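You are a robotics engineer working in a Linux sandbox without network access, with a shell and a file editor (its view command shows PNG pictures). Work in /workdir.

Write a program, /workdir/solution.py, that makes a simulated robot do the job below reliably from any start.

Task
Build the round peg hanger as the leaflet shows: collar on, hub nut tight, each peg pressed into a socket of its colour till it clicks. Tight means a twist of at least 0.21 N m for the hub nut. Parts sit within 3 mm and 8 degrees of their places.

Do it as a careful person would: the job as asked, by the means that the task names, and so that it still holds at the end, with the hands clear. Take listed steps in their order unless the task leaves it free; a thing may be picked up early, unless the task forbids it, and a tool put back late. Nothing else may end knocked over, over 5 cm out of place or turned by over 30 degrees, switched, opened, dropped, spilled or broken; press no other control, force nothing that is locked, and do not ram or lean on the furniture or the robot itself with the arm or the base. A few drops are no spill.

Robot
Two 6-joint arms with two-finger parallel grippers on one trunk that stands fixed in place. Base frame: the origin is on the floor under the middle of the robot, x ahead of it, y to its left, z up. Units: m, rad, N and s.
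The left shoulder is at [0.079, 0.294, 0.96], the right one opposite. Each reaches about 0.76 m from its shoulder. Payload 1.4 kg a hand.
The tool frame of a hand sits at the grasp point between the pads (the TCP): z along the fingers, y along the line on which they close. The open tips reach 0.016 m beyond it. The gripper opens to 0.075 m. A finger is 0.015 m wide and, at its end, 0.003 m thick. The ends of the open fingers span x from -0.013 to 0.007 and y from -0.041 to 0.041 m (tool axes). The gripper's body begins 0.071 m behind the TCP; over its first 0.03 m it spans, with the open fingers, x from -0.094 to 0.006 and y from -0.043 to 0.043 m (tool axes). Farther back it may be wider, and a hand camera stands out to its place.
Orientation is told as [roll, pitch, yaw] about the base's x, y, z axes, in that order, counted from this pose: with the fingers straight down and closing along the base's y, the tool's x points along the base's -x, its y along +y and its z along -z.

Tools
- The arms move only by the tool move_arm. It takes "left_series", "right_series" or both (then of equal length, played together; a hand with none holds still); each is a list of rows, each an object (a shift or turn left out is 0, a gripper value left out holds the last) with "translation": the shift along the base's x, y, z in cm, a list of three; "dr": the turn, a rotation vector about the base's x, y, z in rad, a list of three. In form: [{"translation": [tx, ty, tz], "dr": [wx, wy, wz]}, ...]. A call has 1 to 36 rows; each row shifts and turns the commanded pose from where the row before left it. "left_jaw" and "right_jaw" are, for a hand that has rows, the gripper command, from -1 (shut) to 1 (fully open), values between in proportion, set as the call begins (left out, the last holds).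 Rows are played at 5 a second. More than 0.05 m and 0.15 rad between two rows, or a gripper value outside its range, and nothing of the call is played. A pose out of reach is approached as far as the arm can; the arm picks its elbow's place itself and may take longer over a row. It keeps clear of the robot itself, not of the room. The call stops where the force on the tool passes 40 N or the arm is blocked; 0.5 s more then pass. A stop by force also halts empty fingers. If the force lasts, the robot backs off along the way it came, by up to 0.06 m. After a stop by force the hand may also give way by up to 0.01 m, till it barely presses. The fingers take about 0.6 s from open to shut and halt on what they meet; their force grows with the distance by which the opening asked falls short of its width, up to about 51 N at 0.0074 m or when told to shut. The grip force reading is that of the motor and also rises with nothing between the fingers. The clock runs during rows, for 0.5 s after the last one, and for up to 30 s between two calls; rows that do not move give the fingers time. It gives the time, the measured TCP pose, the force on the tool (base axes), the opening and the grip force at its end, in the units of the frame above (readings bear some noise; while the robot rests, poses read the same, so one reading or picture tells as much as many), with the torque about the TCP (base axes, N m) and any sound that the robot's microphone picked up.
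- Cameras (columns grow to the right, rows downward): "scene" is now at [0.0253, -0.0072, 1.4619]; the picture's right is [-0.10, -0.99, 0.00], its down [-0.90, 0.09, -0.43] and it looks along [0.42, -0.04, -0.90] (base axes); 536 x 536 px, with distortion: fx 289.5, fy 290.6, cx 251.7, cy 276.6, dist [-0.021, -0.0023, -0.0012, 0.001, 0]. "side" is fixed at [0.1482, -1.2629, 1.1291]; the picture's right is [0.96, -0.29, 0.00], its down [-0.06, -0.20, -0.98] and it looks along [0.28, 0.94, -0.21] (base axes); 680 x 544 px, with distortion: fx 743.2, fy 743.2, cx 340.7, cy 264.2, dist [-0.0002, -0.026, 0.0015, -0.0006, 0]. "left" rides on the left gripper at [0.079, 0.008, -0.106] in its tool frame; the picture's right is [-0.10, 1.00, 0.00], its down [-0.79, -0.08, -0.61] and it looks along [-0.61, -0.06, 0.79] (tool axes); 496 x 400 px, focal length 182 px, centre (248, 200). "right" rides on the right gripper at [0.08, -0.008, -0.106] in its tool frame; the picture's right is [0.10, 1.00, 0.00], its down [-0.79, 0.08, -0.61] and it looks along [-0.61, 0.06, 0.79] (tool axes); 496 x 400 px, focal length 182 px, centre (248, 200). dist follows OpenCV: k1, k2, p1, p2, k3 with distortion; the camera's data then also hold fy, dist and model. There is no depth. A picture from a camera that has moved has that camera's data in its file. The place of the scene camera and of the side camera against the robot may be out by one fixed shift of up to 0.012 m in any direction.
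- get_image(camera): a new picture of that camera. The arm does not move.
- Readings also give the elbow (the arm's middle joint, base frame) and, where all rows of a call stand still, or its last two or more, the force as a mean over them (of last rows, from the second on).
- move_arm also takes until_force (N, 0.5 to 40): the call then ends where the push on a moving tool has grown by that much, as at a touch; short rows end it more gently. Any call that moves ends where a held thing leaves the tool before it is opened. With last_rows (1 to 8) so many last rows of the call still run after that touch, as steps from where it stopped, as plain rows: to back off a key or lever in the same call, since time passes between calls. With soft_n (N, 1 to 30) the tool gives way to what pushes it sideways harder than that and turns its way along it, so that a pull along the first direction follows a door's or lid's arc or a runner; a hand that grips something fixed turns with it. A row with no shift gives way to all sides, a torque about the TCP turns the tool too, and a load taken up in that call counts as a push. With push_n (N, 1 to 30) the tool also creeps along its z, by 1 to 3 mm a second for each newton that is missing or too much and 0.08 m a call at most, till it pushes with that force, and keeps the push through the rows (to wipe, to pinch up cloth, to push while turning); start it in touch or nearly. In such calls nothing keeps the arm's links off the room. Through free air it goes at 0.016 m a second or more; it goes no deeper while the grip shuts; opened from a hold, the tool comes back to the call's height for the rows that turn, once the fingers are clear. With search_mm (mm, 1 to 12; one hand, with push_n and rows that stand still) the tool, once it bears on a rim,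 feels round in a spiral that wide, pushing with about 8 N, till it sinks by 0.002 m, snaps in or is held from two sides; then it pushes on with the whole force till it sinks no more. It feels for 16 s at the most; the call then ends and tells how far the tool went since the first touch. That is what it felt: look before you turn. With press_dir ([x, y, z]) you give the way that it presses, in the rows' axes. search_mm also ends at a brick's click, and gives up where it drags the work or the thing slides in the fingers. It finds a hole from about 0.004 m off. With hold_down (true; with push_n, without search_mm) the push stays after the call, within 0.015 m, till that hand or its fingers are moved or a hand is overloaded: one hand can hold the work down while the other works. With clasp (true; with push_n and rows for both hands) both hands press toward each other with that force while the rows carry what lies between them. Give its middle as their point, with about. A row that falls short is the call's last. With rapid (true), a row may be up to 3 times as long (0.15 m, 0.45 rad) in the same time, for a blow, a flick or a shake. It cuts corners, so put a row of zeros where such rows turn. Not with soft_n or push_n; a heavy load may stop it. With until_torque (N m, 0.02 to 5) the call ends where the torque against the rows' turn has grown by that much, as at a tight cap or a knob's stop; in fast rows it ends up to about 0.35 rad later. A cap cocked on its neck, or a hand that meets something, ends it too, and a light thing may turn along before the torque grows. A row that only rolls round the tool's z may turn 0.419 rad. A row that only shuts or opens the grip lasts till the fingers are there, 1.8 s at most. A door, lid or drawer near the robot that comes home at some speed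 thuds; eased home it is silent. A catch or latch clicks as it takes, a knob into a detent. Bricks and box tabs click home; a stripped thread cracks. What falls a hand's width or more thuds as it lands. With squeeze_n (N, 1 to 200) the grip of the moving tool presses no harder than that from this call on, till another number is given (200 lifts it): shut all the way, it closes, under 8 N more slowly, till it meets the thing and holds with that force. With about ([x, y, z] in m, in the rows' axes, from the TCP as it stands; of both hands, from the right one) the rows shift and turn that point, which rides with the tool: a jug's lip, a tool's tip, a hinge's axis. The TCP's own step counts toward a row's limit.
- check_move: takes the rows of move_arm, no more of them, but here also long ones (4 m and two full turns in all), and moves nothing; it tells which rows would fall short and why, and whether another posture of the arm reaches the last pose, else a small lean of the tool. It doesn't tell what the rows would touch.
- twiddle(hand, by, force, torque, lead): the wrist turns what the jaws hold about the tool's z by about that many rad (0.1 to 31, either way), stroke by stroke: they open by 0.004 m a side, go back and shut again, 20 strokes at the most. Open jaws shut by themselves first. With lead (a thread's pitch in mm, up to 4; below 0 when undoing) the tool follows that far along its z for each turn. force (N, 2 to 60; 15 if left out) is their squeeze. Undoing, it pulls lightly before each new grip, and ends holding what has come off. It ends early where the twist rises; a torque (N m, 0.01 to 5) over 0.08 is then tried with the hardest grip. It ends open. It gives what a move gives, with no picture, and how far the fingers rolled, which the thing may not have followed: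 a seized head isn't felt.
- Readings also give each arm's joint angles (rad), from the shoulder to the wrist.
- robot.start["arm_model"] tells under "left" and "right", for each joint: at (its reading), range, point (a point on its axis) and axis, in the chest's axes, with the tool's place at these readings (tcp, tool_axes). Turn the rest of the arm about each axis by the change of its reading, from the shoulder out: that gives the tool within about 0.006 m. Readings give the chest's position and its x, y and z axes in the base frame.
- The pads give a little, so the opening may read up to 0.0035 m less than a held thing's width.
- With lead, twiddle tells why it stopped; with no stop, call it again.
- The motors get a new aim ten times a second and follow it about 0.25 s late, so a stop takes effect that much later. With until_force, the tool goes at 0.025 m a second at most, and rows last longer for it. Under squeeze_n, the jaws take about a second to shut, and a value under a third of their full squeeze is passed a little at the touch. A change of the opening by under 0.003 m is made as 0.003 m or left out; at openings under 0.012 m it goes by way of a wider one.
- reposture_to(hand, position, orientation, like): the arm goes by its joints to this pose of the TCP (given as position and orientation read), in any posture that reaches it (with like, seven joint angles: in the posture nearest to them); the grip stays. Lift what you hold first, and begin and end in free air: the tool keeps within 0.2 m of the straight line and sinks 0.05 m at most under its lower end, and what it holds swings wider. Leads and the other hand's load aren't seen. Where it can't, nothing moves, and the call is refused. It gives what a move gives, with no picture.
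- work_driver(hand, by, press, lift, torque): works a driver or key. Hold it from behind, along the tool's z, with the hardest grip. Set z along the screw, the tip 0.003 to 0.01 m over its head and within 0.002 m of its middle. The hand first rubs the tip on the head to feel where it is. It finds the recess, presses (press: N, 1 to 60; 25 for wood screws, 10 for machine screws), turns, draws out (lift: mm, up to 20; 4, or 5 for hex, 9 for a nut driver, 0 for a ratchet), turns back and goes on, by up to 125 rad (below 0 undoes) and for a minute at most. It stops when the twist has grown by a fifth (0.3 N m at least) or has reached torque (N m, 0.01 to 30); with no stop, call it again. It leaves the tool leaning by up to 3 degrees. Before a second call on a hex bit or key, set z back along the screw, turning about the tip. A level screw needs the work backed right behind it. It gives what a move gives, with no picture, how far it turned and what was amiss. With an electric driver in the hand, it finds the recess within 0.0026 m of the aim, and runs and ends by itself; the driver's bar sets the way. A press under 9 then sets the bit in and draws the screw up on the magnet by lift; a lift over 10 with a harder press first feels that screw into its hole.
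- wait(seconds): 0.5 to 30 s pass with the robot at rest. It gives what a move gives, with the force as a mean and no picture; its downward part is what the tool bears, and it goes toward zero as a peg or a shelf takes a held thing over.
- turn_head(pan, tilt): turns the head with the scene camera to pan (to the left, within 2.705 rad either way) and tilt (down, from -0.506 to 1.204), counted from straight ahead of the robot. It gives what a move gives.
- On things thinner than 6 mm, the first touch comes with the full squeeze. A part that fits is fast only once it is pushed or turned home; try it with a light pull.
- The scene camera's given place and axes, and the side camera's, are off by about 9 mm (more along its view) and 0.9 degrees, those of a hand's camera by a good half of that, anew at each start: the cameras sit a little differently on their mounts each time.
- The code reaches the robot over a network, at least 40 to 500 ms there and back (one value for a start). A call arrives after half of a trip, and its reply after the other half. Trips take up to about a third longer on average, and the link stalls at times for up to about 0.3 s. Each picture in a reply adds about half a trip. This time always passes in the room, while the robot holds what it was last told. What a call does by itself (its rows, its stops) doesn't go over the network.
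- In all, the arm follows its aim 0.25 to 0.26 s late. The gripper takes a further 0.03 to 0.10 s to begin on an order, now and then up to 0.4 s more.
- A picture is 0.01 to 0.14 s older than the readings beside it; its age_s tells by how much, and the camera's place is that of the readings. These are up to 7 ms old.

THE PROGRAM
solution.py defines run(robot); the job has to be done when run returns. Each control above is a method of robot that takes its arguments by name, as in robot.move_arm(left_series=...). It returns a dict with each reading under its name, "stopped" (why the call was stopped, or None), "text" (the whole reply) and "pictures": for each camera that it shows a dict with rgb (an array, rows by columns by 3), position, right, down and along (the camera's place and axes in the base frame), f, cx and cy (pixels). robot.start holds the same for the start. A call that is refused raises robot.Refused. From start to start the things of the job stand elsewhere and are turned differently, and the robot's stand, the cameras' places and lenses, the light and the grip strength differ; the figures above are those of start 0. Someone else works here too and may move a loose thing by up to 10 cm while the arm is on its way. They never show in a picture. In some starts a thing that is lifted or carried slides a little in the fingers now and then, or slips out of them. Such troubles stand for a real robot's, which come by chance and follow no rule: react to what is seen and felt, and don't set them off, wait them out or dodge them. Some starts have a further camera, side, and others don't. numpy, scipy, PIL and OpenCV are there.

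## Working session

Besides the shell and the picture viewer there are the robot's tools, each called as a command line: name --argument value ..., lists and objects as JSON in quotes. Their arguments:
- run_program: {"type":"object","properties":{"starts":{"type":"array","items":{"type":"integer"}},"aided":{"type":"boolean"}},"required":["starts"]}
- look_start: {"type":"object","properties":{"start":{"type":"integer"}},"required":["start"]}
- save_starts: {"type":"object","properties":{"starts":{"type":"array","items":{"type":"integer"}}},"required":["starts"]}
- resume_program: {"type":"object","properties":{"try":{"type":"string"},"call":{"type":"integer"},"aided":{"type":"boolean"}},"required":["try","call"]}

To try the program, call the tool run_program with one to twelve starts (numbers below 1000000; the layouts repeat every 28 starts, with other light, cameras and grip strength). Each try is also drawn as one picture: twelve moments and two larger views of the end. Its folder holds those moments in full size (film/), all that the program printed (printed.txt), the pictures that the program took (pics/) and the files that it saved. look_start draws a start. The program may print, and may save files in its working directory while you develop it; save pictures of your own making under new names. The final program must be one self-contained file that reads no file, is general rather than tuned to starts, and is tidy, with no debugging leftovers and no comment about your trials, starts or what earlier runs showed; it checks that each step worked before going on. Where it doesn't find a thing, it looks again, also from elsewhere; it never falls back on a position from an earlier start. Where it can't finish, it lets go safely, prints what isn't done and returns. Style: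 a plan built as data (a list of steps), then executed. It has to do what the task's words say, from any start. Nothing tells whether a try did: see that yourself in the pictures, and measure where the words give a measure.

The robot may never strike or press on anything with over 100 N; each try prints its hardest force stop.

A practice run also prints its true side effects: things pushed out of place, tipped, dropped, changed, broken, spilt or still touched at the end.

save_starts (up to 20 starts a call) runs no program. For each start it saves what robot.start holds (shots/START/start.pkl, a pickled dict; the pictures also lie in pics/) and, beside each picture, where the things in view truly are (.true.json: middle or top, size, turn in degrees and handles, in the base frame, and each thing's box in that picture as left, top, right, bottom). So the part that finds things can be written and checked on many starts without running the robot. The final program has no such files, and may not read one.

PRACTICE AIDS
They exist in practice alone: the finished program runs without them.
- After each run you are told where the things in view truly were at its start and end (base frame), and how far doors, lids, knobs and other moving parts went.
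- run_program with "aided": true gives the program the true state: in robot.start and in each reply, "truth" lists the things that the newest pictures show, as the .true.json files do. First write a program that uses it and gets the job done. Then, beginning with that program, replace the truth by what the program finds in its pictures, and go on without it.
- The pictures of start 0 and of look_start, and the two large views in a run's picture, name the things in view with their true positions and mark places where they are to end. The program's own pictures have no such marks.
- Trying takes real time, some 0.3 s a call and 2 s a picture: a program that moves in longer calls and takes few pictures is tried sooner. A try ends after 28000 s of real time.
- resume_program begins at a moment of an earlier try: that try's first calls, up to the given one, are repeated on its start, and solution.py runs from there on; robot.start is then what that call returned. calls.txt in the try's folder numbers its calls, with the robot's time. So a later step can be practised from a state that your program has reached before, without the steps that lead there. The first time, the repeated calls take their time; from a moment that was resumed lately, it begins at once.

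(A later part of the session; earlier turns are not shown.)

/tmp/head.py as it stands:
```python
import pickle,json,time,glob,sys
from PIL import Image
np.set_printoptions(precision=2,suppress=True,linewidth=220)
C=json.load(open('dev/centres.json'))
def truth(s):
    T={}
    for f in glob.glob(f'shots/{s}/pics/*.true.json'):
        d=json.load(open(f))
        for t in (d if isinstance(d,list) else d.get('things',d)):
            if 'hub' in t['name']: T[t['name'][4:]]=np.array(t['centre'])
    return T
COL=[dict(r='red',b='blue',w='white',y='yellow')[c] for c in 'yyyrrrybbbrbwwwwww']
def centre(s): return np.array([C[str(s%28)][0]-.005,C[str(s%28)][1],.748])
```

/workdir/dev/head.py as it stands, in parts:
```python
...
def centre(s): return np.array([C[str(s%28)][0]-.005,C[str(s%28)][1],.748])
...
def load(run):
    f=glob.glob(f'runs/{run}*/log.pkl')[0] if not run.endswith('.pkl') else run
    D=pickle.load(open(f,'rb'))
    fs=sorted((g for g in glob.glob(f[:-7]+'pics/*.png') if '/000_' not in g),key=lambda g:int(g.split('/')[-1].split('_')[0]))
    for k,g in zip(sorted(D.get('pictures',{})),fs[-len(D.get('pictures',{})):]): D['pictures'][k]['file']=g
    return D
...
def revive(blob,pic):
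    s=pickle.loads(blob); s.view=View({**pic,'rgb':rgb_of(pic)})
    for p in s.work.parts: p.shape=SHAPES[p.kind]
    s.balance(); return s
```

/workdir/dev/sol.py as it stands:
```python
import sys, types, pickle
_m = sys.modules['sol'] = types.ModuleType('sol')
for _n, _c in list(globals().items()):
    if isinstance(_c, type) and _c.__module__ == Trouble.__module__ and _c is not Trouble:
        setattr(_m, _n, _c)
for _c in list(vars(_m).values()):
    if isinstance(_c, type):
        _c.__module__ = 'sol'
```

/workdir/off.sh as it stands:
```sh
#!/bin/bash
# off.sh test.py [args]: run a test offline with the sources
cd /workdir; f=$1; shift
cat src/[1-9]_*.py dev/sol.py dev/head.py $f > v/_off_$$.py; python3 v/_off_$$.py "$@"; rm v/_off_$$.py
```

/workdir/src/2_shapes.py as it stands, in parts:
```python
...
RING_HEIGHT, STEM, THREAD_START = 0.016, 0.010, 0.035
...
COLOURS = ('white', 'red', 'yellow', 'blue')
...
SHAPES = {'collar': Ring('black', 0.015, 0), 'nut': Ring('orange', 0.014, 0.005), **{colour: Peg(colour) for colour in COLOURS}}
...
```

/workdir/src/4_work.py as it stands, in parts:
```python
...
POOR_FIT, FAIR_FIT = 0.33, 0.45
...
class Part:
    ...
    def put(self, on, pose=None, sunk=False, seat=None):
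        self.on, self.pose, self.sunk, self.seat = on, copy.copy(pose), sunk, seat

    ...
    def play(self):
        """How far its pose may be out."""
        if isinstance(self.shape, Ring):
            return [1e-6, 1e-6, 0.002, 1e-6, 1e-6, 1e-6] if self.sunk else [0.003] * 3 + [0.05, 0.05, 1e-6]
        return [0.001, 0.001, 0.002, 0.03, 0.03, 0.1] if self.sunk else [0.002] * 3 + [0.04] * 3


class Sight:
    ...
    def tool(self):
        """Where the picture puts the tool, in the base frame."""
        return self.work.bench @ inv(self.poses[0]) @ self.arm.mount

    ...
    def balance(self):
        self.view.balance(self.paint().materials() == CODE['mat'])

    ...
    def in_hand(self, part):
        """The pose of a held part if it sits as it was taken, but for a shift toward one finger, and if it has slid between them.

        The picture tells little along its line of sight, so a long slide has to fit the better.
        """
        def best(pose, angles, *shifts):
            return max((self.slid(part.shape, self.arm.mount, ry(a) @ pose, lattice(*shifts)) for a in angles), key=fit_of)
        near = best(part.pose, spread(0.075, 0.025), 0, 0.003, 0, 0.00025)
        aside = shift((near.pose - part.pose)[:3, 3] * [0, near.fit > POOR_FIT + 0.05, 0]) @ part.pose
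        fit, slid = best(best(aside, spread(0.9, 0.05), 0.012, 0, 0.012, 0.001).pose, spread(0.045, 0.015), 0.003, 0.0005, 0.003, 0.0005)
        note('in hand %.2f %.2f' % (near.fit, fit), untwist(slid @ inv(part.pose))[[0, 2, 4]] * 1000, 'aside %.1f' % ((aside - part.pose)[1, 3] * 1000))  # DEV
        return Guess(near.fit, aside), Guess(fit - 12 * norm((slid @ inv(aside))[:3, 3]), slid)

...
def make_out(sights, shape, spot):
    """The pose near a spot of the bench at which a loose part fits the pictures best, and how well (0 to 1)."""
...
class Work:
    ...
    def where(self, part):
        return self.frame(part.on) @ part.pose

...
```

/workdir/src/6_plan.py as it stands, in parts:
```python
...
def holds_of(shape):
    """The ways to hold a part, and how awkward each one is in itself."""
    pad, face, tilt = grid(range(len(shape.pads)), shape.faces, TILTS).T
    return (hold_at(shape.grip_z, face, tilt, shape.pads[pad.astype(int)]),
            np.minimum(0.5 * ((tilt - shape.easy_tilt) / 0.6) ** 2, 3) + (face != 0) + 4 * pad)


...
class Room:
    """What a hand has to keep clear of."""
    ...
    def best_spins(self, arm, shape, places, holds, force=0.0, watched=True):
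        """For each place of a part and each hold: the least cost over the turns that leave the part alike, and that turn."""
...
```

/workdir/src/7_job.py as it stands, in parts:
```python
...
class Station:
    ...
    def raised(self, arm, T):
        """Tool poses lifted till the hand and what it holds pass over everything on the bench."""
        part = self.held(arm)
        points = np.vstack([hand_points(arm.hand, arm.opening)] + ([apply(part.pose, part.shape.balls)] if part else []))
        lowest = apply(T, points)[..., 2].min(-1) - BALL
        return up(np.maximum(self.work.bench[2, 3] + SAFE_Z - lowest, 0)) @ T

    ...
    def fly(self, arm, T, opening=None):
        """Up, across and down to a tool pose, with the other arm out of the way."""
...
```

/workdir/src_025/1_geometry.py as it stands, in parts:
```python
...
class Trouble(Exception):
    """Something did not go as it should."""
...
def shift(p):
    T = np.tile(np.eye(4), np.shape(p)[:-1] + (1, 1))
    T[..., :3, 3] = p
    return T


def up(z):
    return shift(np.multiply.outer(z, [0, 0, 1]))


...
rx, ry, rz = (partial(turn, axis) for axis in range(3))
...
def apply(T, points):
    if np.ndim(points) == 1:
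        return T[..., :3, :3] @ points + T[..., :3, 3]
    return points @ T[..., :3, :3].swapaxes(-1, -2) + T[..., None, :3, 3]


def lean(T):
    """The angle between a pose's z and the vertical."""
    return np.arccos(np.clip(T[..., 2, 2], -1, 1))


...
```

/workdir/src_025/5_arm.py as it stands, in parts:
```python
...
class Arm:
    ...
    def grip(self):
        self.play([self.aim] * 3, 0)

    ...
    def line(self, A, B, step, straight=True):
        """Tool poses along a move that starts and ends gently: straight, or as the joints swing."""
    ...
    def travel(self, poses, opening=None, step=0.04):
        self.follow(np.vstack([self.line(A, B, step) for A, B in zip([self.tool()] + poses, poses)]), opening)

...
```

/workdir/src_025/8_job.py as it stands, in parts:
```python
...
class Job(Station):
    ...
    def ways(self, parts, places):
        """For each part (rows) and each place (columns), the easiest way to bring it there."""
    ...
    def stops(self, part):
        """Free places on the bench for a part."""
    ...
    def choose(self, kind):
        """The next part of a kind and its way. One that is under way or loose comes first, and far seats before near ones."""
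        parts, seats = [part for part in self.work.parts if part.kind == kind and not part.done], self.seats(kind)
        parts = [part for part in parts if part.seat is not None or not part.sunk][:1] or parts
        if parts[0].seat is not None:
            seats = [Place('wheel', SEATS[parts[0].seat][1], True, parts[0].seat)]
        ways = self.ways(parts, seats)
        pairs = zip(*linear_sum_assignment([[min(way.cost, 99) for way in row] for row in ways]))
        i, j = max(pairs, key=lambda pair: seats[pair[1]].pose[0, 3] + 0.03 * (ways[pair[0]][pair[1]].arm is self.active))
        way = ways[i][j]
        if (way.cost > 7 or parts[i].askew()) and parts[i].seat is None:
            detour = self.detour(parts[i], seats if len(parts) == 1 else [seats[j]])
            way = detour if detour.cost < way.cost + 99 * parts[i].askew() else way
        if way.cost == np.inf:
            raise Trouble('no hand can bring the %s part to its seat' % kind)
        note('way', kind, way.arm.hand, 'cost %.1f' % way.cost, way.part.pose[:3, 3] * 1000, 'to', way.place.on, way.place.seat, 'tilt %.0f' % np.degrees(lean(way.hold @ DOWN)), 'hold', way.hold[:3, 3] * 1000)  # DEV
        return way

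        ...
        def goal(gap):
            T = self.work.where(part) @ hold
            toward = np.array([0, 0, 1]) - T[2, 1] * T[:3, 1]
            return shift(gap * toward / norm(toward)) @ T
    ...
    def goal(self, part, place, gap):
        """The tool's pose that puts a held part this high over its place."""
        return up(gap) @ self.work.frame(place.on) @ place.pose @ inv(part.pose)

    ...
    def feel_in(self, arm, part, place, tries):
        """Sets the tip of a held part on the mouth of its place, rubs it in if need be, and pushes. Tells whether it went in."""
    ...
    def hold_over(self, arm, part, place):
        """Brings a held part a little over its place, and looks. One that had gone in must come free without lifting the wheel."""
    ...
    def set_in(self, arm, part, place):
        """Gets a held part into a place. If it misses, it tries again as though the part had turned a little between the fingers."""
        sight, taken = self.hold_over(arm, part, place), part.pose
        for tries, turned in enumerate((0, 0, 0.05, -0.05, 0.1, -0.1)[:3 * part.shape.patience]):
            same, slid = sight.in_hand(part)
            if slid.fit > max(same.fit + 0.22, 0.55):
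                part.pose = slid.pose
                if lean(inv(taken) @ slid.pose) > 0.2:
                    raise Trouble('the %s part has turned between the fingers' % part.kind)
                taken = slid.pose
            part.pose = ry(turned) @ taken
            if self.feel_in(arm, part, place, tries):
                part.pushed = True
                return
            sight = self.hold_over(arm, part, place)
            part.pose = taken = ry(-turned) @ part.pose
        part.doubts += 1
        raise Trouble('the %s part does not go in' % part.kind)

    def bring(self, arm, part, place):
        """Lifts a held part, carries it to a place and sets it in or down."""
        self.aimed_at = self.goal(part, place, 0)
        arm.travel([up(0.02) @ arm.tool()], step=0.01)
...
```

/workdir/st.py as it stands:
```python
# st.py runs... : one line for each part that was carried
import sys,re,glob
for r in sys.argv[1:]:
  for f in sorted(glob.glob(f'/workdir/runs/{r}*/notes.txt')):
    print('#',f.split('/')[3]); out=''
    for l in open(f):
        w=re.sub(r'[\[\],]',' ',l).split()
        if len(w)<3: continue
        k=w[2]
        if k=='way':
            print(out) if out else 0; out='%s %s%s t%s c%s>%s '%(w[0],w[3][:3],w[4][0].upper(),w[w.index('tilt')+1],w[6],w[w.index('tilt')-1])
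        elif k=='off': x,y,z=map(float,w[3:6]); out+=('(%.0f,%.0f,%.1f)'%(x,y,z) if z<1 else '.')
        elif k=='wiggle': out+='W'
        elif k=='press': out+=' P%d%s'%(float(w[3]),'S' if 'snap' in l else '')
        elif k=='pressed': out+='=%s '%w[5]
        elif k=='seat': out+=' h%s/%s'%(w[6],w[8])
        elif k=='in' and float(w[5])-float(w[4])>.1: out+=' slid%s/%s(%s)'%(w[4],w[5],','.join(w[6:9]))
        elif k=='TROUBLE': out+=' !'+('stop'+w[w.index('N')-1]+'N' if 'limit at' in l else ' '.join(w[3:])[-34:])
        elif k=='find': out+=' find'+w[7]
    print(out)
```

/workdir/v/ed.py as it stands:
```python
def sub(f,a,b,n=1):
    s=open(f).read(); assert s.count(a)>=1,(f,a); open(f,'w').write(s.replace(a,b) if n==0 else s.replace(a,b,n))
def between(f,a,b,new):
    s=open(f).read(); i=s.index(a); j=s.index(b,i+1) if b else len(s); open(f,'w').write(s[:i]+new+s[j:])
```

```bash
cd /workdir && cat > v/i4.py <<'E'
def note(*a): pass
R=[]
for d in sorted(glob.glob('runs/025_start*'))+sorted(glob.glob('runs/022_start*'))+sorted(glob.glob('runs/023_start*')):
    D=load(d+'/log.pkl'); L=int(d.split('start')[1]); last={n:b for c,n,b in D['sights'] if n is not None}; new=False
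    for l in D['lines']:
        w=l.split()
        if len(w)<3: continue
        if w[2]=='way': new=w[3] not in COLOURS
        if w[2]=='in' and new:
            new=False; n=int(w[0]); s=revive(last[n],D['pictures'][n]); s.balance(); p=[p for p in s.work.parts if p.on is s.arm][0]
            B=shift(centre(L))@inv(s.poses[0])@s.arm.mount; mid=apply(B@p.pose,p.shape.middle); t=min(D['truth'][n],key=lambda t:norm(np.array(t['centre'])-mid)); e=np.array(t['centre'])-mid
            if norm(e)>.01: continue
            same,slid=s.in_hand(p)
            R.append((int(d[-3:]),n,p.kind=='nut',*(B[:3,:3].T@e*1000),(same.pose-p.pose)[1,3]*1000,same.fit,slid.fit))
    del D
R=np.array(R)
for nm,S in (('nut',R[R[:,2]==1]),('col',R[R[:,2]==0])):
    print(nm,len(S),'rms ey',np.sqrt((S[:,4]**2).mean()),'rms after',np.sqrt(((S[:,4]-S[:,6])**2).mean()),'corr',np.corrcoef(S[:,4],S[:,6])[0,1],'fits',S[:,7].mean(),(S[:,8]-S[:,7]).max(),'ex,ez',S[:,3].std(),S[:,5].std())
E
./off.sh v/i4.py
```

```text
nut 26 rms ey 0.4730808299717494 rms after 0.516744868717746 corr 0.428628724838602 fits 0.7117029194263017 0.03157453401715837 ex,ez 2.283244030952417 1.5160451415711689
col 27 rms ey 0.4494723543339764 rms after 0.5701870477721972 corr 0.3701152723498313 fits 0.6599214181778826 0.1288576959172248 ex,ez 0.46126187585565537 0.5172038753844643
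```

```bash
cd /workdir && cat > v/x.py <<'E'
exec(open('v/ed.py').read())
sub('src/4_work.py',"[0, near.fit > POOR_FIT + 0.05, 0]","[0, isinstance(part.shape, Peg) and near.fit > POOR_FIT + 0.05, 0]")
between('src/8_job.py',"        sight, taken = self.hold_over(arm, part, place), part.pose","            if self.feel_in(",'''        sight = self.hold_over(arm, part, place)
        for tries, turned in enumerate((0, 0, 0.05, -0.05, 0.1, -0.1)[:3 * part.shape.patience]):
            same, slid = sight.in_hand(part)
            part.pose = slid.pose if slid.fit > max(same.fit + 0.18, FAIR_FIT) else same.pose
            if lean(inv(same.pose) @ part.pose) > 0.2:
                raise Trouble('the %s part has turned between the fingers' % part.kind)
            part.pose = ry(turned) @ part.pose
''')
sub('src/8_job.py',"part.pose = taken = ry(-turned) @ part.pose","part.pose = ry(-turned) @ part.pose")
E
python3 v/x.py; ls dev; cat dev/short.py; cat build.sh; python3 st.py 025_start172 | tail -8 | cut -c1-700
```

```text
arm.py
centres.json
e2.py
e20.py
e3.py
e4.py
e5.py
e6.py
e7.py
e8.py
e9.py
e9b.py
ex.py
fithand.py
fitmodel.py
head.py
kin.py
model.py
model0.py
par.json
short.py
sol.py
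t1.py
t2.py
vis.py
x.py
x1.py
x2.py
PLAN = PLAN[:3] + PLAN[-1:]
#!/bin/bash
# build.sh [extra files]: dev build;  build.sh final: the tidy file
cd /workdir
if [ "$1" = final ]; then cat src/[1-9]_*.py | grep -v '# DEV$' > solution.py
else cat src/[1-9]_*.py "$@" dev/sol.py src/debug.py > solution.py; fi
python3 -m py_compile solution.py && wc -l solution.py
338 whiR t30 c0.4>18 .(1,0,-0.8) P14S h2.8/0.45
360 whiR t30 c0.1>16 (-2,-2,-1.0)(1,0,0.1)(1,2,0.1)...(1,0,-0.8) P14S h3.2/0.54
392 whiL t30 c0.4>17 .(-1,0,-1.1) P14S h3.2/0.48
416 redL t50 c1.4>2 ..(-1,0,0.7).(-1,1,0.0) P14S h-0.8/0.35
445 redL t20 c0.0>5 ....(-1,1,-1.0) P14S h-0.4/0.73
473 redL t55 c0.6>11 (-2,2,0.4)(-1,2,0.4).(2,-2,0.9)(2,-1,0.9).....(-0,-2,0.8)(-1,-1,0.5).(-1,-1,-0.3) P14S h-0.4/0.76
520 redL t20 c0.0>8 ..(1,-1,0.5) P14(2,-1,0.3)=10.3  slid0.61/0.74(-8.3,8.2,70.).(1,-0,0.4)W(2,-0,0.6) P14(2,-0,0.4)=10.4  slid0.54/0.78(-10.8,11.6,65.)(0,1,0.8).(-2,3,-6.1) P14(-3,4,-6.7)=3.3  P20(1,-1,-6.8)=3.2  !stop46N h5.6/0.18 h1.2/0.31 find0.52 find0.45 find0.36 find0.44 find0.45 find0.49 find0.41 find0.49 find0.46 find0.41 find0.24
612 redL t45 c48.8>None  !red part is no longer where it was h10.4/0.14 find0.49 find0.35 find0.44 find0.49 find0.43 find0.17 find0.30 find0.32 find0.60 find0.42 !can bring the red part to its seat !can bring the red part to its seat !can bring the red part to its seat !can bring the red part to its seat
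```

```bash
cd /workdir && cat > dev/drop.py <<'E'
PLAN = PLAN[:3] + [PLAN[4], PLAN[5], PLAN[10], PLAN[11]] + PLAN[-1:]
_bring = Job.bring


def _dropping(self, arm, part, place):
    if not hasattr(self, 'rng'):
        self.rng = np.random.default_rng(int(abs(self.robot.start['left_position'][0]) * 1e4))
        self.todo = {'white', 'red', self.rng.choice(['collar', 'nut'])}
    if part.kind in self.todo and place.seat is not None:
        self.todo.remove(part.kind)
        u = self.rng.choice([0.0, 0.3, 0.6, 0.9])
        arm.travel([up(0.02) @ arm.tool()], step=0.01)
        A, B = self.raised(arm, arm.tool()), self.raised(arm, self.goal(part, place, 0))
        if u:
            path = self.raised(arm, arm.line(A, B, 0.01, straight=False))
            self.fly(arm, path[int(u * len(path))])
        arm.play([arm.aim] * 3, 0.05)
        arm.grip()
        arm.in_step = False
        raise Trouble('DROPPED at %.1f' % u)
    _bring(self, arm, part, place)


Job.bring = _dropping
E
./build.sh dev/drop.py; cat dev/sol.py | head
```

```text
1940 solution.py
import sys, types, pickle
_m = sys.modules['sol'] = types.ModuleType('sol')
for _n, _c in list(globals().items()):
    if isinstance(_c, type) and _c.__module__ == Trouble.__module__ and _c is not Trouble:
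        setattr(_m, _n, _c)
for _c in list(vars(_m).values()):
    if isinstance(_c, type):
        _c.__module__ = 'sol'
```

run_program --starts '[441,469,203,226,230,236,239,243]' --aided true

```text
start 441: the program ran to its end; ended at 1124 s after 407 calls; force stops 0; side effects: none; picture: runs/026_start441/film.png
truly, at the start (base frame, m): hub collar middle [0.228, 0.018, 0.756], turned -90.0 degrees; hub nut middle [0.181, -0.353, 0.752], turned -88.0 degrees; hanger peg middle [0.265, 0.072, 0.785], turned -90.0 degrees; hanger peg middle [0.265, -0.427, 0.785], turned -90.0 degrees; hanger peg middle [0.345, 0.182, 0.785], turned -90.0 degrees; hanger peg middle [0.265, 0.127, 0.785], turned -90.0 degrees; hanger peg middle [0.265, -0.482, 0.785], turned -90.0 degrees; hanger peg middle [0.345, 0.072, 0.785], turned -90.0 degrees; hanger peg middle [0.265, 0.182, 0.785], turned -90.0 degrees; hanger peg middle [0.265, -0.372, 0.785], turned -90.0 degrees; hanger peg middle [0.345, -0.427, 0.785], turned -90.0 degrees; hanger peg middle [0.345, 0.127, 0.785], turned -90.0 degrees; hanger peg middle [0.345, -0.482, 0.785], turned -90.0 degrees; hanger peg middle [0.345, -0.372, 0.785], turned -90.0 degrees; large hanger peg middle [0.425, 0.072, 0.792], turned -90.0 degrees; large hanger peg middle [0.425, 0.127, 0.792], turned -90.0 degrees
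truly, at the end (base frame, m): hub collar middle [0.339, -0.152, 0.768], turned 149.0 degrees; hub nut middle [0.34, -0.152, 0.791], turned 46.0 degrees; hanger peg middle [0.265, 0.072, 0.785], turned -90.0 degrees; hanger peg middle [0.265, -0.427, 0.785], turned -90.0 degrees; hanger peg middle [0.345, 0.182, 0.785], turned -90.0 degrees; hanger peg middle [0.265, 0.127, 0.785], turned -90.0 degrees; hanger peg middle [0.265, -0.482, 0.785], turned -90.0 degrees; hanger peg middle [0.345, 0.072, 0.785], turned -90.0 degrees; hanger peg middle [0.265, 0.182, 0.785], turned -90.0 degrees; hanger peg middle [0.265, -0.372, 0.785], turned -86.0 degrees; hanger peg middle [0.345, -0.427, 0.785], turned -90.0 degrees; hanger peg middle [0.345, 0.127, 0.785], turned -90.0 degrees; hanger peg middle [0.345, -0.482, 0.785], turned -90.0 degrees; hanger peg middle [0.345, -0.372, 0.785], turned -90.0 degrees; large hanger peg middle [0.406, -0.237, 0.764], turned -60.0 degrees; large hanger peg middle [0.425, 0.127, 0.792], turned -90.0 degrees
Not done: white peg 1, white peg 2, red peg 1, red peg 2, hands clear
calls 407 sim s 1124.0 real s 1230

start 469: the program ran to its end; ended at 307 s after 135 calls; force stops 0; side effects: none; picture: runs/026_start469/film.png
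truly, at the start (base frame, m): hub collar middle [0.228, 0.018, 0.756], turned -90.0 degrees; hanger peg middle [0.265, 0.072, 0.785], turned -90.0 degrees; hanger peg middle [0.265, -0.427, 0.785], turned -90.0 degrees; hanger peg middle [0.345, 0.182, 0.785], turned -90.0 degrees; hanger peg middle [0.265, 0.127, 0.785], turned -90.0 degrees; hanger peg middle [0.265, -0.482, 0.785], turned -90.0 degrees; hanger peg middle [0.345, 0.072, 0.785], turned -90.0 degrees; hanger peg middle [0.265, 0.182, 0.785], turned -90.0 degrees; hanger peg middle [0.265, -0.372, 0.785], turned -90.0 degrees; hanger peg middle [0.345, -0.427, 0.785], turned -90.0 degrees; hanger peg middle [0.345, 0.127, 0.785], turned -90.0 degrees; hanger peg middle [0.345, -0.482, 0.785], turned -90.0 degrees; hanger peg middle [0.345, -0.372, 0.785], turned -90.0 degrees; large hanger peg middle [0.425, 0.072, 0.792], turned -90.0 degrees; large hanger peg middle [0.425, 0.127, 0.792], turned -90.0 degrees; large hanger peg middle [0.425, 0.182, 0.792], turned -90.0 degrees
truly, at the end (base frame, m): hub collar middle [0.339, -0.149, 0.768], turned 81.0 degrees; hub nut middle [0.181, -0.353, 0.752], turned -88.0 degrees; hanger peg middle [0.264, 0.072, 0.785], turned -90.0 degrees; hanger peg middle [0.264, -0.427, 0.785], turned -90.0 degrees; hanger peg middle [0.345, 0.182, 0.785], turned -90.0 degrees; hanger peg middle [0.264, 0.127, 0.785], turned -90.0 degrees; hanger peg middle [0.264, -0.482, 0.785], turned -90.0 degrees; hanger peg middle [0.345, 0.072, 0.785], turned -90.0 degrees; hanger peg middle [0.264, 0.182, 0.785], turned -90.0 degrees; hanger peg middle [0.264, -0.373, 0.785], turned -87.0 degrees; hanger peg middle [0.345, -0.427, 0.785], turned -90.0 degrees; hanger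 peg middle [0.345, 0.127, 0.785], turned -90.0 degrees; hanger peg middle [0.345, -0.482, 0.785], turned -90.0 degrees; hanger peg middle [0.345, -0.372, 0.785], turned -90.0 degrees; large hanger peg middle [0.424, 0.072, 0.792], turned -90.0 degrees; large hanger peg middle [0.424, 0.127, 0.792], turned -90.0 degrees
Not done: hub nut on, white peg 1, white peg 2, red peg 1, red peg 2, hands clear
calls 135 sim s 306.8 real s 505

start 203: the program ran to its end; ended at 466 s after 241 calls; force stops 0; side effects: none; picture: runs/026_start203/film.png
truly, at the start (base frame, m): hub collar middle [0.278, 0.168, 0.756], turned -90.0 degrees; hub nut middle [0.527, -0.396, 0.754], turned -3.0 degrees; hanger peg middle [0.315, 0.222, 0.785], turned -90.0 degrees; hanger peg middle [0.315, -0.277, 0.785], turned -90.0 degrees; hanger peg middle [0.395, 0.332, 0.785], turned -90.0 degrees; hanger peg middle [0.315, 0.277, 0.785], turned -90.0 degrees; hanger peg middle [0.315, -0.332, 0.785], turned -90.0 degrees; hanger peg middle [0.395, 0.222, 0.785], turned -90.0 degrees; hanger peg middle [0.315, 0.332, 0.785], turned -90.0 degrees; hanger peg middle [0.315, -0.222, 0.785], turned -90.0 degrees; hanger peg middle [0.395, -0.277, 0.785], turned -90.0 degrees; hanger peg middle [0.395, 0.277, 0.785], turned -90.0 degrees; hanger peg middle [0.395, -0.332, 0.785], turned -90.0 degrees; hanger peg middle [0.395, -0.222, 0.785], turned -90.0 degrees; large hanger peg middle [0.475, 0.222, 0.792], turned -90.0 degrees; large hanger peg middle [0.475, 0.277, 0.792], turned -90.0 degrees
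truly, at the end (base frame, m): hub collar middle [0.389, 0.002, 0.768], turned -71.0 degrees; hub nut middle [0.39, 0.002, 0.791], turned 36.0 degrees; hanger peg middle [0.315, 0.222, 0.785], turned -90.0 degrees; hanger peg middle [0.315, -0.277, 0.785], turned -90.0 degrees; hanger peg middle [0.395, 0.332, 0.785], turned -90.0 degrees; hanger peg middle [0.315, 0.277, 0.785], turned -90.0 degrees; hanger peg middle [0.315, -0.332, 0.785], turned -90.0 degrees; hanger peg middle [0.388, 0.224, 0.786], turned -84.0 degrees; hanger peg middle [0.315, 0.332, 0.785], turned -90.0 degrees; hanger peg middle [0.315, -0.222, 0.785], turned -90.0 degrees; hanger peg middle [0.395, -0.277, 0.785], turned -90.0 degrees; hanger peg middle [0.43, 0.229, 0.765], turned -89.0 degrees; hanger peg middle [0.395, -0.332, 0.785], turned -90.0 degrees; hanger peg middle [0.395, -0.222, 0.785], turned -90.0 degrees; large hanger peg middle [0.475, 0.222, 0.792], turned -90.0 degrees; large hanger peg middle [0.475, 0.277, 0.792], turned -90.0 degrees
Not done: red peg 1, red peg 2, hands clear
calls 241 sim s 466.1 real s 563

start 226: the program ran to its end; ended at 812 s after 434 calls; force stops 0; side effects: none; picture: runs/026_start226/film.png
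truly, at the start (base frame, m): hub collar middle [0.37, 0.222, 0.756], turned 69.0 degrees; hub nut middle [0.467, -0.164, 0.756], turned 89.0 degrees; hanger peg middle [0.415, 0.222, 0.785], turned -90.0 degrees; hanger peg middle [0.415, -0.277, 0.785], turned -90.0 degrees; hanger peg middle [0.495, 0.332, 0.785], turned -90.0 degrees; hanger peg middle [0.415, 0.277, 0.785], turned -90.0 degrees; hanger peg middle [0.415, -0.332, 0.785], turned -90.0 degrees; hanger peg middle [0.495, 0.222, 0.785], turned -90.0 degrees; hanger peg middle [0.415, 0.332, 0.785], turned -90.0 degrees; hanger peg middle [0.415, -0.222, 0.785], turned -90.0 degrees; hanger peg middle [0.495, -0.277, 0.785], turned -90.0 degrees; hanger peg middle [0.495, 0.277, 0.785], turned -90.0 degrees; hanger peg middle [0.495, -0.332, 0.785], turned -90.0 degrees; hanger peg middle [0.495, -0.222, 0.785], turned -90.0 degrees; large hanger peg middle [0.575, 0.222, 0.792], turned -90.0 degrees; large hanger peg middle [0.575, 0.277, 0.792], turned -90.0 degrees
truly, at the end (base frame, m): hub collar middle [0.482, 0.003, 0.768], turned -10.0 degrees; hub nut middle [0.482, 0.004, 0.791], turned 48.0 degrees; hanger peg middle [0.415, 0.222, 0.785], turned -90.0 degrees; hanger peg middle [0.415, -0.277, 0.785], turned -90.0 degrees; hanger peg middle [0.495, 0.332, 0.785], turned -90.0 degrees; hanger peg middle [0.415, 0.277, 0.785], turned -90.0 degrees; hanger peg middle [0.415, -0.332, 0.785], turned -90.0 degrees; hanger peg middle [0.495, 0.222, 0.785], turned -90.0 degrees; hanger peg middle [0.415, 0.332, 0.785], turned -90.0 degrees; hanger peg middle [0.415, -0.222, 0.785], turned -90.0 degrees; hanger peg middle [0.495, -0.277, 0.785], turned -90.0 degrees; hanger peg middle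 [0.396, -0.122, 0.754], turned -154.0 degrees; hanger peg middle [0.495, -0.332, 0.785], turned -90.0 degrees; hanger peg middle [0.495, -0.222, 0.785], turned -90.0 degrees; large hanger peg middle [0.575, 0.222, 0.792], turned -90.0 degrees; large hanger peg middle [0.575, 0.277, 0.792], turned -90.0 degrees
Not done: red peg 1, red peg 2, hands clear
calls 434 sim s 812.3 real s 1159

start 230: the program ran to its end; ended at 662 s after 323 calls; force stops 0; side effects: none; picture: runs/026_start230/film.png
truly, at the start (base frame, m): hub collar middle [0.378, 0.168, 0.756], turned -90.0 degrees; hub nut middle [0.365, -0.213, 0.756], turned 150.0 degrees; hanger peg middle [0.415, 0.222, 0.785], turned -90.0 degrees; hanger peg middle [0.415, -0.277, 0.785], turned -90.0 degrees; hanger peg middle [0.495, 0.332, 0.785], turned -90.0 degrees; hanger peg middle [0.415, 0.277, 0.785], turned -90.0 degrees; hanger peg middle [0.415, -0.332, 0.785], turned -90.0 degrees; hanger peg middle [0.495, 0.222, 0.785], turned -90.0 degrees; hanger peg middle [0.415, 0.332, 0.785], turned -90.0 degrees; hanger peg middle [0.415, -0.222, 0.785], turned -90.0 degrees; hanger peg middle [0.495, -0.277, 0.785], turned -90.0 degrees; hanger peg middle [0.495, 0.277, 0.785], turned -90.0 degrees; hanger peg middle [0.495, -0.332, 0.785], turned -90.0 degrees; hanger peg middle [0.495, -0.222, 0.785], turned -90.0 degrees; large hanger peg middle [0.575, 0.222, 0.792], turned -90.0 degrees; large hanger peg middle [0.575, 0.277, 0.792], turned -90.0 degrees
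truly, at the end (base frame, m): hub collar middle [0.489, 0.0, 0.768], turned -165.0 degrees; hub nut middle [0.489, 0.0, 0.791], turned -163.0 degrees; hanger peg middle [0.415, 0.222, 0.785], turned -90.0 degrees; hanger peg middle [0.415, -0.277, 0.785], turned -90.0 degrees; hanger peg middle [0.495, 0.332, 0.785], turned -90.0 degrees; hanger peg middle [0.415, 0.277, 0.785], turned -90.0 degrees; hanger peg middle [0.415, -0.332, 0.785], turned -90.0 degrees; hanger peg middle [0.495, 0.222, 0.785], turned -90.0 degrees; hanger peg middle [0.415, 0.332, 0.785], turned -90.0 degrees; hanger peg middle [0.415, -0.222, 0.785], turned -90.0 degrees; hanger peg middle [0.495, -0.277, 0.785], turned -90.0 degrees; hanger peg middle [0.563, 0.001, 0.759], turned -177.0 degrees; hanger peg middle [0.495, -0.332, 0.785], turned -90.0 degrees; hanger peg middle [0.495, -0.222, 0.785], turned -90.0 degrees; large hanger peg middle [0.575, 0.222, 0.792], turned -90.0 degrees; large hanger peg middle [0.548, 0.035, 0.797], turned -90.0 degrees
Not done: red peg 1, red peg 2, hands clear
calls 323 sim s 662.4 real s 767

start 236: the program ran to its end; ended at 446 s after 260 calls; force stops 0; side effects: none; picture: runs/026_start236/film.png
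truly, at the start (base frame, m): hub collar middle [0.317, 0.098, 0.756], turned -144.0 degrees; hub nut middle [0.372, -0.279, 0.756], turned 45.0 degrees; hanger peg middle [0.365, 0.122, 0.785], turned -90.0 degrees; hanger peg middle [0.365, -0.377, 0.785], turned -90.0 degrees; hanger peg middle [0.445, 0.232, 0.785], turned -90.0 degrees; hanger peg middle [0.365, 0.177, 0.785], turned -90.0 degrees; hanger peg middle [0.365, -0.432, 0.785], turned -90.0 degrees; hanger peg middle [0.445, 0.122, 0.785], turned -90.0 degrees; hanger peg middle [0.365, 0.232, 0.785], turned -90.0 degrees; hanger peg middle [0.365, -0.322, 0.785], turned -90.0 degrees; hanger peg middle [0.445, -0.377, 0.785], turned -90.0 degrees; hanger peg middle [0.445, 0.177, 0.785], turned -90.0 degrees; hanger peg middle [0.445, -0.432, 0.785], turned -90.0 degrees; hanger peg middle [0.445, -0.322, 0.785], turned -90.0 degrees; large hanger peg middle [0.525, 0.122, 0.792], turned -90.0 degrees; large hanger peg middle [0.525, 0.177, 0.792], turned -90.0 degrees
truly, at the end (base frame, m): hub collar middle [0.434, -0.1, 0.768], turned -83.0 degrees; hub nut middle [0.434, -0.1, 0.791], turned -45.0 degrees; hanger peg middle [0.365, 0.122, 0.785], turned -90.0 degrees; hanger peg middle [0.365, -0.377, 0.785], turned -90.0 degrees; hanger peg middle [0.445, 0.232, 0.785], turned -90.0 degrees; hanger peg middle [0.582, -0.137, 0.758], turned 88.0 degrees; hanger peg middle [0.365, -0.432, 0.785], turned -90.0 degrees; hanger peg middle [0.445, 0.122, 0.785], turned -90.0 degrees; hanger peg middle [0.365, 0.232, 0.785], turned -90.0 degrees; hanger peg middle [0.365, -0.322, 0.785], turned -90.0 degrees; hanger peg middle [0.445, -0.377, 0.785], turned -90.0 degrees; hanger peg middle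 [0.445, 0.177, 0.785], turned -90.0 degrees; hanger peg middle [0.445, -0.432, 0.785], turned -90.0 degrees; hanger peg middle [0.445, -0.322, 0.785], turned -90.0 degrees; large hanger peg middle [0.525, 0.122, 0.792], turned -90.0 degrees; large hanger peg middle [0.525, 0.177, 0.792], turned -90.0 degrees
Not done: red peg 1, red peg 2, hands clear
calls 260 sim s 446.0 real s 700

start 239: the program ran to its end; ended at 1334 s after 542 calls; force stops 0; side effects: none; picture: runs/026_start239/film.png
truly, at the start (base frame, m): hub collar middle [0.378, 0.079, 0.756], turned 69.0 degrees; hub nut middle [0.354, -0.407, 0.756], turned -65.0 degrees; hanger peg middle [0.415, 0.122, 0.785], turned -90.0 degrees; hanger peg middle [0.415, -0.377, 0.785], turned -90.0 degrees; hanger peg middle [0.495, 0.232, 0.785], turned -90.0 degrees; hanger peg middle [0.415, 0.177, 0.785], turned -90.0 degrees; hanger peg middle [0.415, -0.432, 0.785], turned -90.0 degrees; hanger peg middle [0.495, 0.122, 0.785], turned -90.0 degrees; hanger peg middle [0.415, 0.232, 0.785], turned -90.0 degrees; hanger peg middle [0.415, -0.322, 0.785], turned -90.0 degrees; hanger peg middle [0.495, -0.377, 0.785], turned -90.0 degrees; hanger peg middle [0.495, 0.177, 0.785], turned -90.0 degrees; hanger peg middle [0.495, -0.432, 0.785], turned -90.0 degrees; hanger peg middle [0.495, -0.322, 0.785], turned -90.0 degrees; large hanger peg middle [0.575, 0.122, 0.792], turned -90.0 degrees; large hanger peg middle [0.575, 0.177, 0.792], turned -90.0 degrees
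truly, at the end (base frame, m): hub collar middle [0.489, -0.103, 0.768], turned -39.0 degrees; hub nut middle [0.489, -0.103, 0.791], turned 159.0 degrees; hanger peg middle [0.415, 0.122, 0.785], turned -90.0 degrees; hanger peg middle [0.415, -0.377, 0.785], turned -90.0 degrees; hanger peg middle [0.495, 0.232, 0.785], turned -90.0 degrees; hanger peg middle [0.415, 0.177, 0.785], turned -90.0 degrees; hanger peg middle [0.415, -0.432, 0.785], turned -90.0 degrees; hanger peg middle [0.495, 0.122, 0.785], turned -90.0 degrees; hanger peg middle [0.415, 0.232, 0.785], turned -90.0 degrees; hanger peg middle [0.415, -0.322, 0.785], turned -90.0 degrees; hanger peg middle [0.495, -0.377, 0.785], turned -90.0 degrees; hanger peg middle [0.495, 0.177, 0.785], turned -90.0 degrees; hanger peg middle [0.495, -0.432, 0.785], turned -90.0 degrees; hanger peg middle [0.495, -0.322, 0.785], turned -90.0 degrees; large hanger peg middle [0.575, 0.122, 0.792], turned -90.0 degrees; large hanger peg middle [0.575, 0.177, 0.792], turned -90.0 degrees
Not done: white peg 1, white peg 2, red peg 1, red peg 2, hands clear
calls 542 sim s 1333.9 real s 1309

start 243: the program ran to its end; ended at 1205 s after 432 calls; force stops 0; side effects: none; picture: runs/026_start243/film.png
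truly, at the start (base frame, m): hub collar middle [0.386, 0.177, 0.756], turned 13.0 degrees; hub nut middle [0.377, -0.172, 0.756], turned 151.0 degrees; hanger peg middle [0.365, 0.222, 0.785], turned -90.0 degrees; hanger peg middle [0.365, -0.277, 0.785], turned -90.0 degrees; hanger peg middle [0.445, 0.332, 0.785], turned -90.0 degrees; hanger peg middle [0.365, 0.277, 0.785], turned -90.0 degrees; hanger peg middle [0.365, -0.332, 0.785], turned -90.0 degrees; hanger peg middle [0.445, 0.222, 0.785], turned -90.0 degrees; hanger peg middle [0.365, 0.332, 0.785], turned -90.0 degrees; hanger peg middle [0.365, -0.222, 0.785], turned -90.0 degrees; hanger peg middle [0.445, -0.277, 0.785], turned -90.0 degrees; hanger peg middle [0.445, 0.277, 0.785], turned -90.0 degrees; hanger peg middle [0.445, -0.332, 0.785], turned -90.0 degrees; hanger peg middle [0.445, -0.222, 0.785], turned -90.0 degrees; large hanger peg middle [0.525, 0.222, 0.792], turned -90.0 degrees; large hanger peg middle [0.525, 0.277, 0.792], turned -90.0 degrees
truly, at the end (base frame, m): hub collar middle [0.437, 0.002, 0.768], turned 151.0 degrees; hub nut middle [0.437, 0.002, 0.791], turned -104.0 degrees; hanger peg middle [0.365, 0.222, 0.785], turned -90.0 degrees; hanger peg middle [0.365, -0.277, 0.785], turned -90.0 degrees; hanger peg middle [0.445, 0.332, 0.785], turned -90.0 degrees; hanger peg middle [0.365, 0.277, 0.785], turned -90.0 degrees; hanger peg middle [0.365, -0.332, 0.785], turned -90.0 degrees; hanger peg middle [0.445, 0.222, 0.785], turned -90.0 degrees; hanger peg middle [0.603, 0.032, 0.76], turned -75.0 degrees; hanger peg middle [0.365, -0.222, 0.785], turned -90.0 degrees; hanger peg middle [0.445, -0.277, 0.785], turned -90.0 degrees; hanger peg middle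 [0.445, 0.277, 0.785], turned -90.0 degrees; hanger peg middle [0.445, -0.332, 0.785], turned -90.0 degrees; hanger peg middle [0.445, -0.222, 0.785], turned -90.0 degrees; large hanger peg middle [0.497, 0.034, 0.797], turned -91.0 degrees; large hanger peg middle [0.525, 0.277, 0.792], turned -90.0 degrees
Not done: red peg 1, red peg 2, hands clear
calls 432 sim s 1204.5 real s 1228
```

```bash
cd /workdir && python3 st.py 026 | sed -E 's/( find[-0-9.]+){4,}/ find.../g' | cut -c1-330
```

```text
# 026_start203
 find0.85 find0.88
16 colL t0 c1.5>0 ..(-1,1,-6.9) P3(0,1,-31.4)=0.1  h-0.8/0.60 find0.71 find0.73
49 nutR t60 c3.8>1  !DROPPED at 0.6 h-7.8/0.14 find0.95 find0.95
73 nutR t20 c1.2>1 ....(-0,-1,-6.6) P3(-0,-1,-8.0)=0.5  h-0.6/0.76
101 whiR t20 c0.0>19  !DROPPED at 0.9 h1.2/0.02 h9.2/0.05 find0.67 find0.74
127 whiR t80 c66.2>17 ..(0,0,-0.4) P14(1,1,-0.3)=9.7 ...(1,0,-0.9) P14S h0.0/0.67
163 whiR t20 c0.0>19 ...(-1,-0,-1.0) P14S h1.2/0.68
189 redL t30 c0.4>2  !DROPPED at 0.3 h-0.8/0.22 h1.2/0.19 find... !can bring the red part to its seat !can bring the red part to its seat !can bring the red part to its seat !can bring the red part to its seat !can bring the red part to its seat
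# 026_start226
 find0.84 find0.85
15 colL t25 c1.7>0  !DROPPED at 0.9 h30.0/0.10 find...
54 colL t35 c4.8>0  !lar part is no longer where it was h28.0/0.11 find...
87 colR t40 c6.3>0  !lar part is no longer where it was h32.8/0.05 find...
108 colL t40 c7.2>0  slid0.23/0.52(-8.,7.,-250.)..(-0,-0,-5.2) P3(1,-1,-19.7)=11.8  h-0.8/0.48 find0.96 find0.95
139 nutR t20 c0.8>1 ..(-1,-0,-3.3) P3(-0,-0,-8.1)=0.4  h-0.2/0.62
164 whiR t30 c0.1>19  !DROPPED at 0.9 h1.6/-0.02 h4.4/0.08 find0.79 find0.78
187 whiR t70 c26.1>None  find0.71 find0.65
212 whiR t75 c5.6>16 ... P14(4,2,0.9)=10.9 ..(1,-0,0.2)W(0,-1,-0.5) P14(2,0,-1.5)=8.5  P20S h1.2/0.56
253 whiR t35 c0.1>19 ...(2,1,0.1)..(-2,0,-1.3) P14(2,0,-2.7)=7.3  P20S h1.6/0.56
289 redL t45 c1.3>2  !DROPPED at 0.0
305 redL t45 c0.0>5  slid0.30/0.79(11.8,13.7,85.)..... P14.=11.7 ....W(-5,1,-4.2) P14(8,0,-6.8)=3.2  P20(7,1,-7.0)=3.  P26(4,1,-7.1)=2.9  P31(7,-2,-9.7)=0.3  slid0.69/0.82(-3.4,3.1,330.)..(-2,1,-5.3) P14(-8,6,-21.7)=-11.7  slid0.63/0.81(-4.8,4.1,380.)....(-3,1,-6.5) P14(-12,8,-27.0)=-17.  slid0.60/0.76(-4.5,2.5,350.)(-2,4,0.1)..
401 redL t50 c0.1>11  slid0.60/0.86(-7.,7.6,655.)(1,0,0.2)..(1,-0,0.2) !anded pose is now the measured one h-0.8/0.23 find0.80 find0.76 !can bring the red part to its seat !can bring the red part to its seat !can bring the red part to its seat
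# 026_start230
 find0.87 find0.86
15 colL t20 c1.7>0  !DROPPED at 0.3 h29.2/0.09 find0.77 find0.81
38 colL t20 c1.7>0 ..(-1,1,-3.8) P3(-1,1,-31.4)=0.1  h-0.8/0.50 find0.91 find0.93
67 nutR t20 c0.8>1 .(-0,-1,-7.3) P3(-0,-1,-7.9)=0.6  h-0.2/0.59
92 whiL t35 c0.1>14  !DROPPED at 0.6 h0.8/-0.08 h-0.4/-0.08 find... ! camera does not make out the work find...
210 whiL t140 c16.4>None  find0.77 find0.68
232 whiL t80 c5.9>16 ..(0,0,-0.9) P14(2,-1,-1.0)=9.  P20S h0.4/0.60
259 whiL t30 c0.3>14 ..(-1,-0,-0.9) P14S h1.2/0.58
283 redL t45 c1.3>2  !DROPPED at 0.9 h-0.8/0.00 h3.2/0.30 find... !can bring the red part to its seat !can bring the red part to its seat !can bring the red part to its seat !can bring the red part to its seat !can bring the red part to its seat
# 026_start236
 find0.87 find0.90
16 colR t0 c1.3>0  !DROPPED at 0.0 h-0.8/0.11 find0.86 find0.89
39 colR t15 c1.6>0 ..(-1,-1,-4.9) P3(-0,-0,-31.2)=0.3  h-0.8/0.55 find0.95 find0.95
68 nutR t0 c0.5>1 .(-1,-0,-8.1) P3(-1,-0,-8.2)=0.3  h0.2/0.79
92 whiR t20 c0.0>19  !DROPPED at 0.0 h1.6/0.06 h3.2/0.35
111 whiR t20 c0.0>19 ..(-1,0,-1.2) P14S h0.4/0.53
136 whiL t40 c0.5>14 .(0,-0,-1.1) P14S h2.8/0.47
159 redR t45 c1.0>2  !DROPPED at 0.0
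174 redR t45 c0.0>2 ....... slid0.65/0.82(0.1,7.5,265.)(-4,-2,-3.0).....(-2,-1,-2.1) P14(9,-2,-4.7)=5.3 ...(-6,-3,-3.3) P14 ! camera does not make out the work h2.8/0.21 h-0.8/0.17 find... !can bring the red part to its seat !can bring the red part to its seat !can bring the red part to its seat !can bring the red part to its se
# 026_start239
 find0.78 find0.80
15 colL t35 c1.8>0  !DROPPED at 0.3 h-0.8/0.16 find0.79 find0.83
39 colR t0 c1.5>0 ...(-1,-0,-2.3)W(-1,-0,-5.0) P3(-0,-0,-33.3)=-1.8  h-0.8/0.55 find0.93 find0.92
76 nutR t0 c0.4>1 ....(-1,1,-6.1) P3(-1,1,-8.5)=0.  h-0.2/0.77
106 whiR t25 c0.0>14  !DROPPED at 0.3 h2.0/0.03 h2.0/0.13 find... !e white part is nowhere to be seen find... !e white part is nowhere to be seen find... !e white part is nowhere to be seen find... !e white part is nowhere to be seen find... !e white part is nowhere to be seen
# 026_start243
 find0.80 find0.84
15 colL t0 c1.3>0 ..(-1,1,-5.9) P3(-1,0,-31.8)=-0.3  h-0.8/0.45 find0.94 find0.93
45 nutR t0 c0.3>1  !DROPPED at 0.9 h9.8/0.12 find0.72 find0.73
67 nutR t100 c17.1>None  find0.61 find0.55
90 nutR t35 c1.8>1  !h approached as far as the arm can
96 nutL t35 c1.8>1  !h approached as far as the arm can
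103 nutL t40 c3.6>1  !nut part is no longer where it was h7.8/0.04 find0.82 find0.63
116 nutR t45 c2.9>1  slid0.57/0.67(4.5,-9.7,105.)..(0,-1,-1.7)W(1,-1,-8.8) P3(1,-1,-8.8)=-0.3  h-1.0/0.62
146 whiR t20 c0.0>19  !DROPPED at 0.6 h0.4/0.15 h-0.8/0.39
166 whiR t20 c0.0>19 .(0,0,-1.2) P14S h0.8/0.53
188 whiL t20 c0.3>14 ...(0,-0,-1.3) P14S h1.2/0.62
215 redL t40 c0.2>2  !DROPPED at 0.9 h-0.8/0.09 h5.2/0.29 find... !the red part is nowhere to be seen find... !the red part is nowhere to be seen find... !can bring the red part to its seat !can bring the red part to its seat !can bring the red part to its seat
# 026_start441
 find0.88 find0.91
16 colR t20 c1.7>0  !lar part is no longer where it was h1.2/0.03 find...
38 colR t15 c4.4>0 ..(-1,-1,-4.4) P3(-1,-0,-31.7)=-0.2  h-0.8/0.52 find0.77 find0.78
69 nutR t70 c44.4>None  find0.68 find0.73
96 nutR t45 c1.7>1  !DROPPED at 0.0 h4.2/0.14 find0.82 find0.68
118 nutL t60 c3.4>1  !h approached as far as the arm can
124 nutR t45 c4.2>1 ....(1,0,-0.6)W(0,1,-7.4) P3(0,1,-7.4)=1.1  h0.2/0.59
156 whiR t25 c0.1>19  !DROPPED at 0.0
174 whiR t24 c0.0>14 .......(-4,0,-6.3).(2,1,0.1)..(-4,-2,-5.5) P14(-4,-0,-9.4)=0.6  P20(-3,-0,-9.4)=0.6  P26(-2,-0,-9.5)=0.5  P31(-2,-0,-9.5)=0.5  h3.2/0.26 h0.4/0.08 find... !e white part is nowhere to be seen find...
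381 whiR t110 c18.1>None  !anded pose is now the measured one find0.72 find0.75 !n bring the white part to its seat !n bring the white part to its seat !n bring the white part to its seat
# 026_start469
 find0.92 find0.90
16 colR t20 c1.7>0  !DROPPED at 0.6 h-0.8/0.00 find0.73 find0.74
39 colL t20 c1.8>0 ..(-0,-0,-4.2) P3(0,-0,-31.5)=-0.  h-0.8/0.55 find0.87 find0.84
69 nutR t70 c91.0>None  !eeps the right hand from its place
82 nutR t70 c96.1>None  !eeps the right hand from its place
94 nutR t70 c101.3>None  !eeps the right hand from its place
102 nutR t70 c106.3>None  !eeps the right hand from its place
117 nutR t70 c111.2>None  !eeps the right hand from its place
125 nutR t70 c116.3>None  !eeps the right hand from its place
```

```bash
cd /workdir && cat >> dev/head.py <<'E'
class _R: pass
def job_at(D,L,call):
    """A Job with the work as the last sight up to this call has it."""
    r=_R(); r.start=pickle.load(open(f'shots/{L%28}/start.pkl','rb')); job=Job(r)
    s=pickle.loads([b for c,n,b in D['sights'] if c<=call][-1]); job.work=s.work
    for p in s.work.parts: p.shape=SHAPES[p.kind]
    if s.arm is not None:
        s.arm.robot=r; job.arms=[s.arm if a.hand==s.arm.hand else a for a in job.arms]; job.active=s.arm
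    return job
E
cat > v/d1.py <<'E'
def note(*a): pass
for L in (203,226,230,236,243,441):
    D=load('026_start%d'%L); ln=[l for l in D['lines'] if 'no hand can bring' in l][0]; call=int(ln.split()[0])
    f=[l for l in D['lines'] if ' find ' in l and int(l.split()[0])<=call]
    print(L,f[-1]); job=job_at(D,L,call); kind=f[-1].split()[3]
    last={n:b for c,n,b in D['sights'] if n}; ns=[int(l.split()[0]) for l in f[-2:]]; S=[revive(last[n],D['pictures'][n]) for n in ns]
    w=f[-1].replace('[',' ').replace(']',' ').split(); spot=np.array(list(map(float,w[8:11])))/1000
    part=[p for p in job.work.parts if p.on is None and p.kind==kind][0]; fit,T=make_out(S,part.shape,spot); part.put('bench',T)
    mid=apply(shift(centre(L))@T,[0,0,(part.shape.top-STEM)/2]); tr=[t for n in ns for t in D['truth'][n] if t['tilt']>20]
    print('   est',mid.round(3),'axis',T[:3,2],'y',T[:3,1],'true',[(t['centre'],t['yaw'],t['tilt']) for t in tr[-1:]])
    holds,aw=holds_of(part.shape)
    for arm in job.arms:
        c,sp=Room(job.work,part).best_spins(arm,part.shape,[job.work.where(part)],holds); print('   ',arm.hand,'take',np.sort(c[0])[:3],(c[0]<np.inf).sum())
    t=time.time(); st=job.stops(part); W=job.ways([part],st)[0]; print('    stops',np.sort([w.cost for w in W])[:4],round(time.time()-t,1))
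E
./off.sh v/d1.py
```

```text
203 230   446 find red [ 164. -136.] fit 0.00 [ 191.8 -124.2   -1.8] axis [ 17.4 -98.5   0. ]
   est [ 0.59 -0.13  0.75] axis [0.17 0.98 0.  ] y [-0.07  0.01  1.  ] true [([0.43, 0.229, 0.765], -89.0, 67)]
    left take [inf inf inf] 0
    right take [inf inf inf] 0
    stops [inf inf inf inf] 0.0
226 427   794 find red [ -92. -124.] fit 0.76 [ -95.8 -120.1    8.5] axis [-45.7  89.   -0.2] two
   est [ 0.4  -0.12  0.76] axis [-0.45  0.89  0.07] y [-0.88 -0.45  0.15] true [([0.396, -0.122, 0.754], -154.0, 90)]
    left take [inf inf inf] 0
    right take [inf inf inf] 0
    stops [inf inf inf inf] 0.0
230 312   644 find red [ 80. -24.] fit 0.62 [74.5 -0.4 11.1] axis [  7.1 -97.8  19.8] two
   est [ 0.56 -0.    0.76] axis [ 0.1  -0.98  0.15] y [0.99 0.11 0.06] true [([0.563, 0.001, 0.759], -177.0, 80)]
    left take [inf inf inf] 0
    right take [46.92 50.02 52.85] 4
    stops [58.16 58.16 58.16 58.16] 0.0
236 251   429 find red [147.9 -36.9] fit 0.62 [145.  -37.    9.3] axis [ 95.5   0.  -29.6] two
   est [ 0.58 -0.14  0.76] axis [ 0.95  0.   -0.32] y [0. 1. 0.] true [([0.582, -0.137, 0.758], 88.0, 110)]
    left take [inf inf inf] 0
    right take [51.7  56.14   inf] 2
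    stops [inf inf inf inf] 0.0
243 425  1186 find red [-176.  172.] fit 0.33 [-155.8  165.3   -0.7] axis [ -2.9 -99.8   5. ] two
   est [0.28 0.17 0.74] axis [-0.02 -1.    0.05] y [0.   0.05 1.  ] true [([0.603, 0.032, 0.76], -75.0, 76)]
    left take [inf inf inf] 0
    right take [inf inf inf] 0
    stops [inf inf inf inf] 0.0
441 400  1104 find white [ 64. -92.] fit 0.75 [ 68.1 -86.9  16.7] axis [99.1 12.7  3. ] two
   est [ 0.41 -0.24  0.76] axis [0.99 0.13 0.03] y [-0.04  0.1   0.99] true [([0.406, -0.237, 0.764], -60.0, 84)]
    left take [inf inf inf] 0
    right take [0.94 1.09 1.13] 12
    stops [inf inf inf inf] 0.0
```

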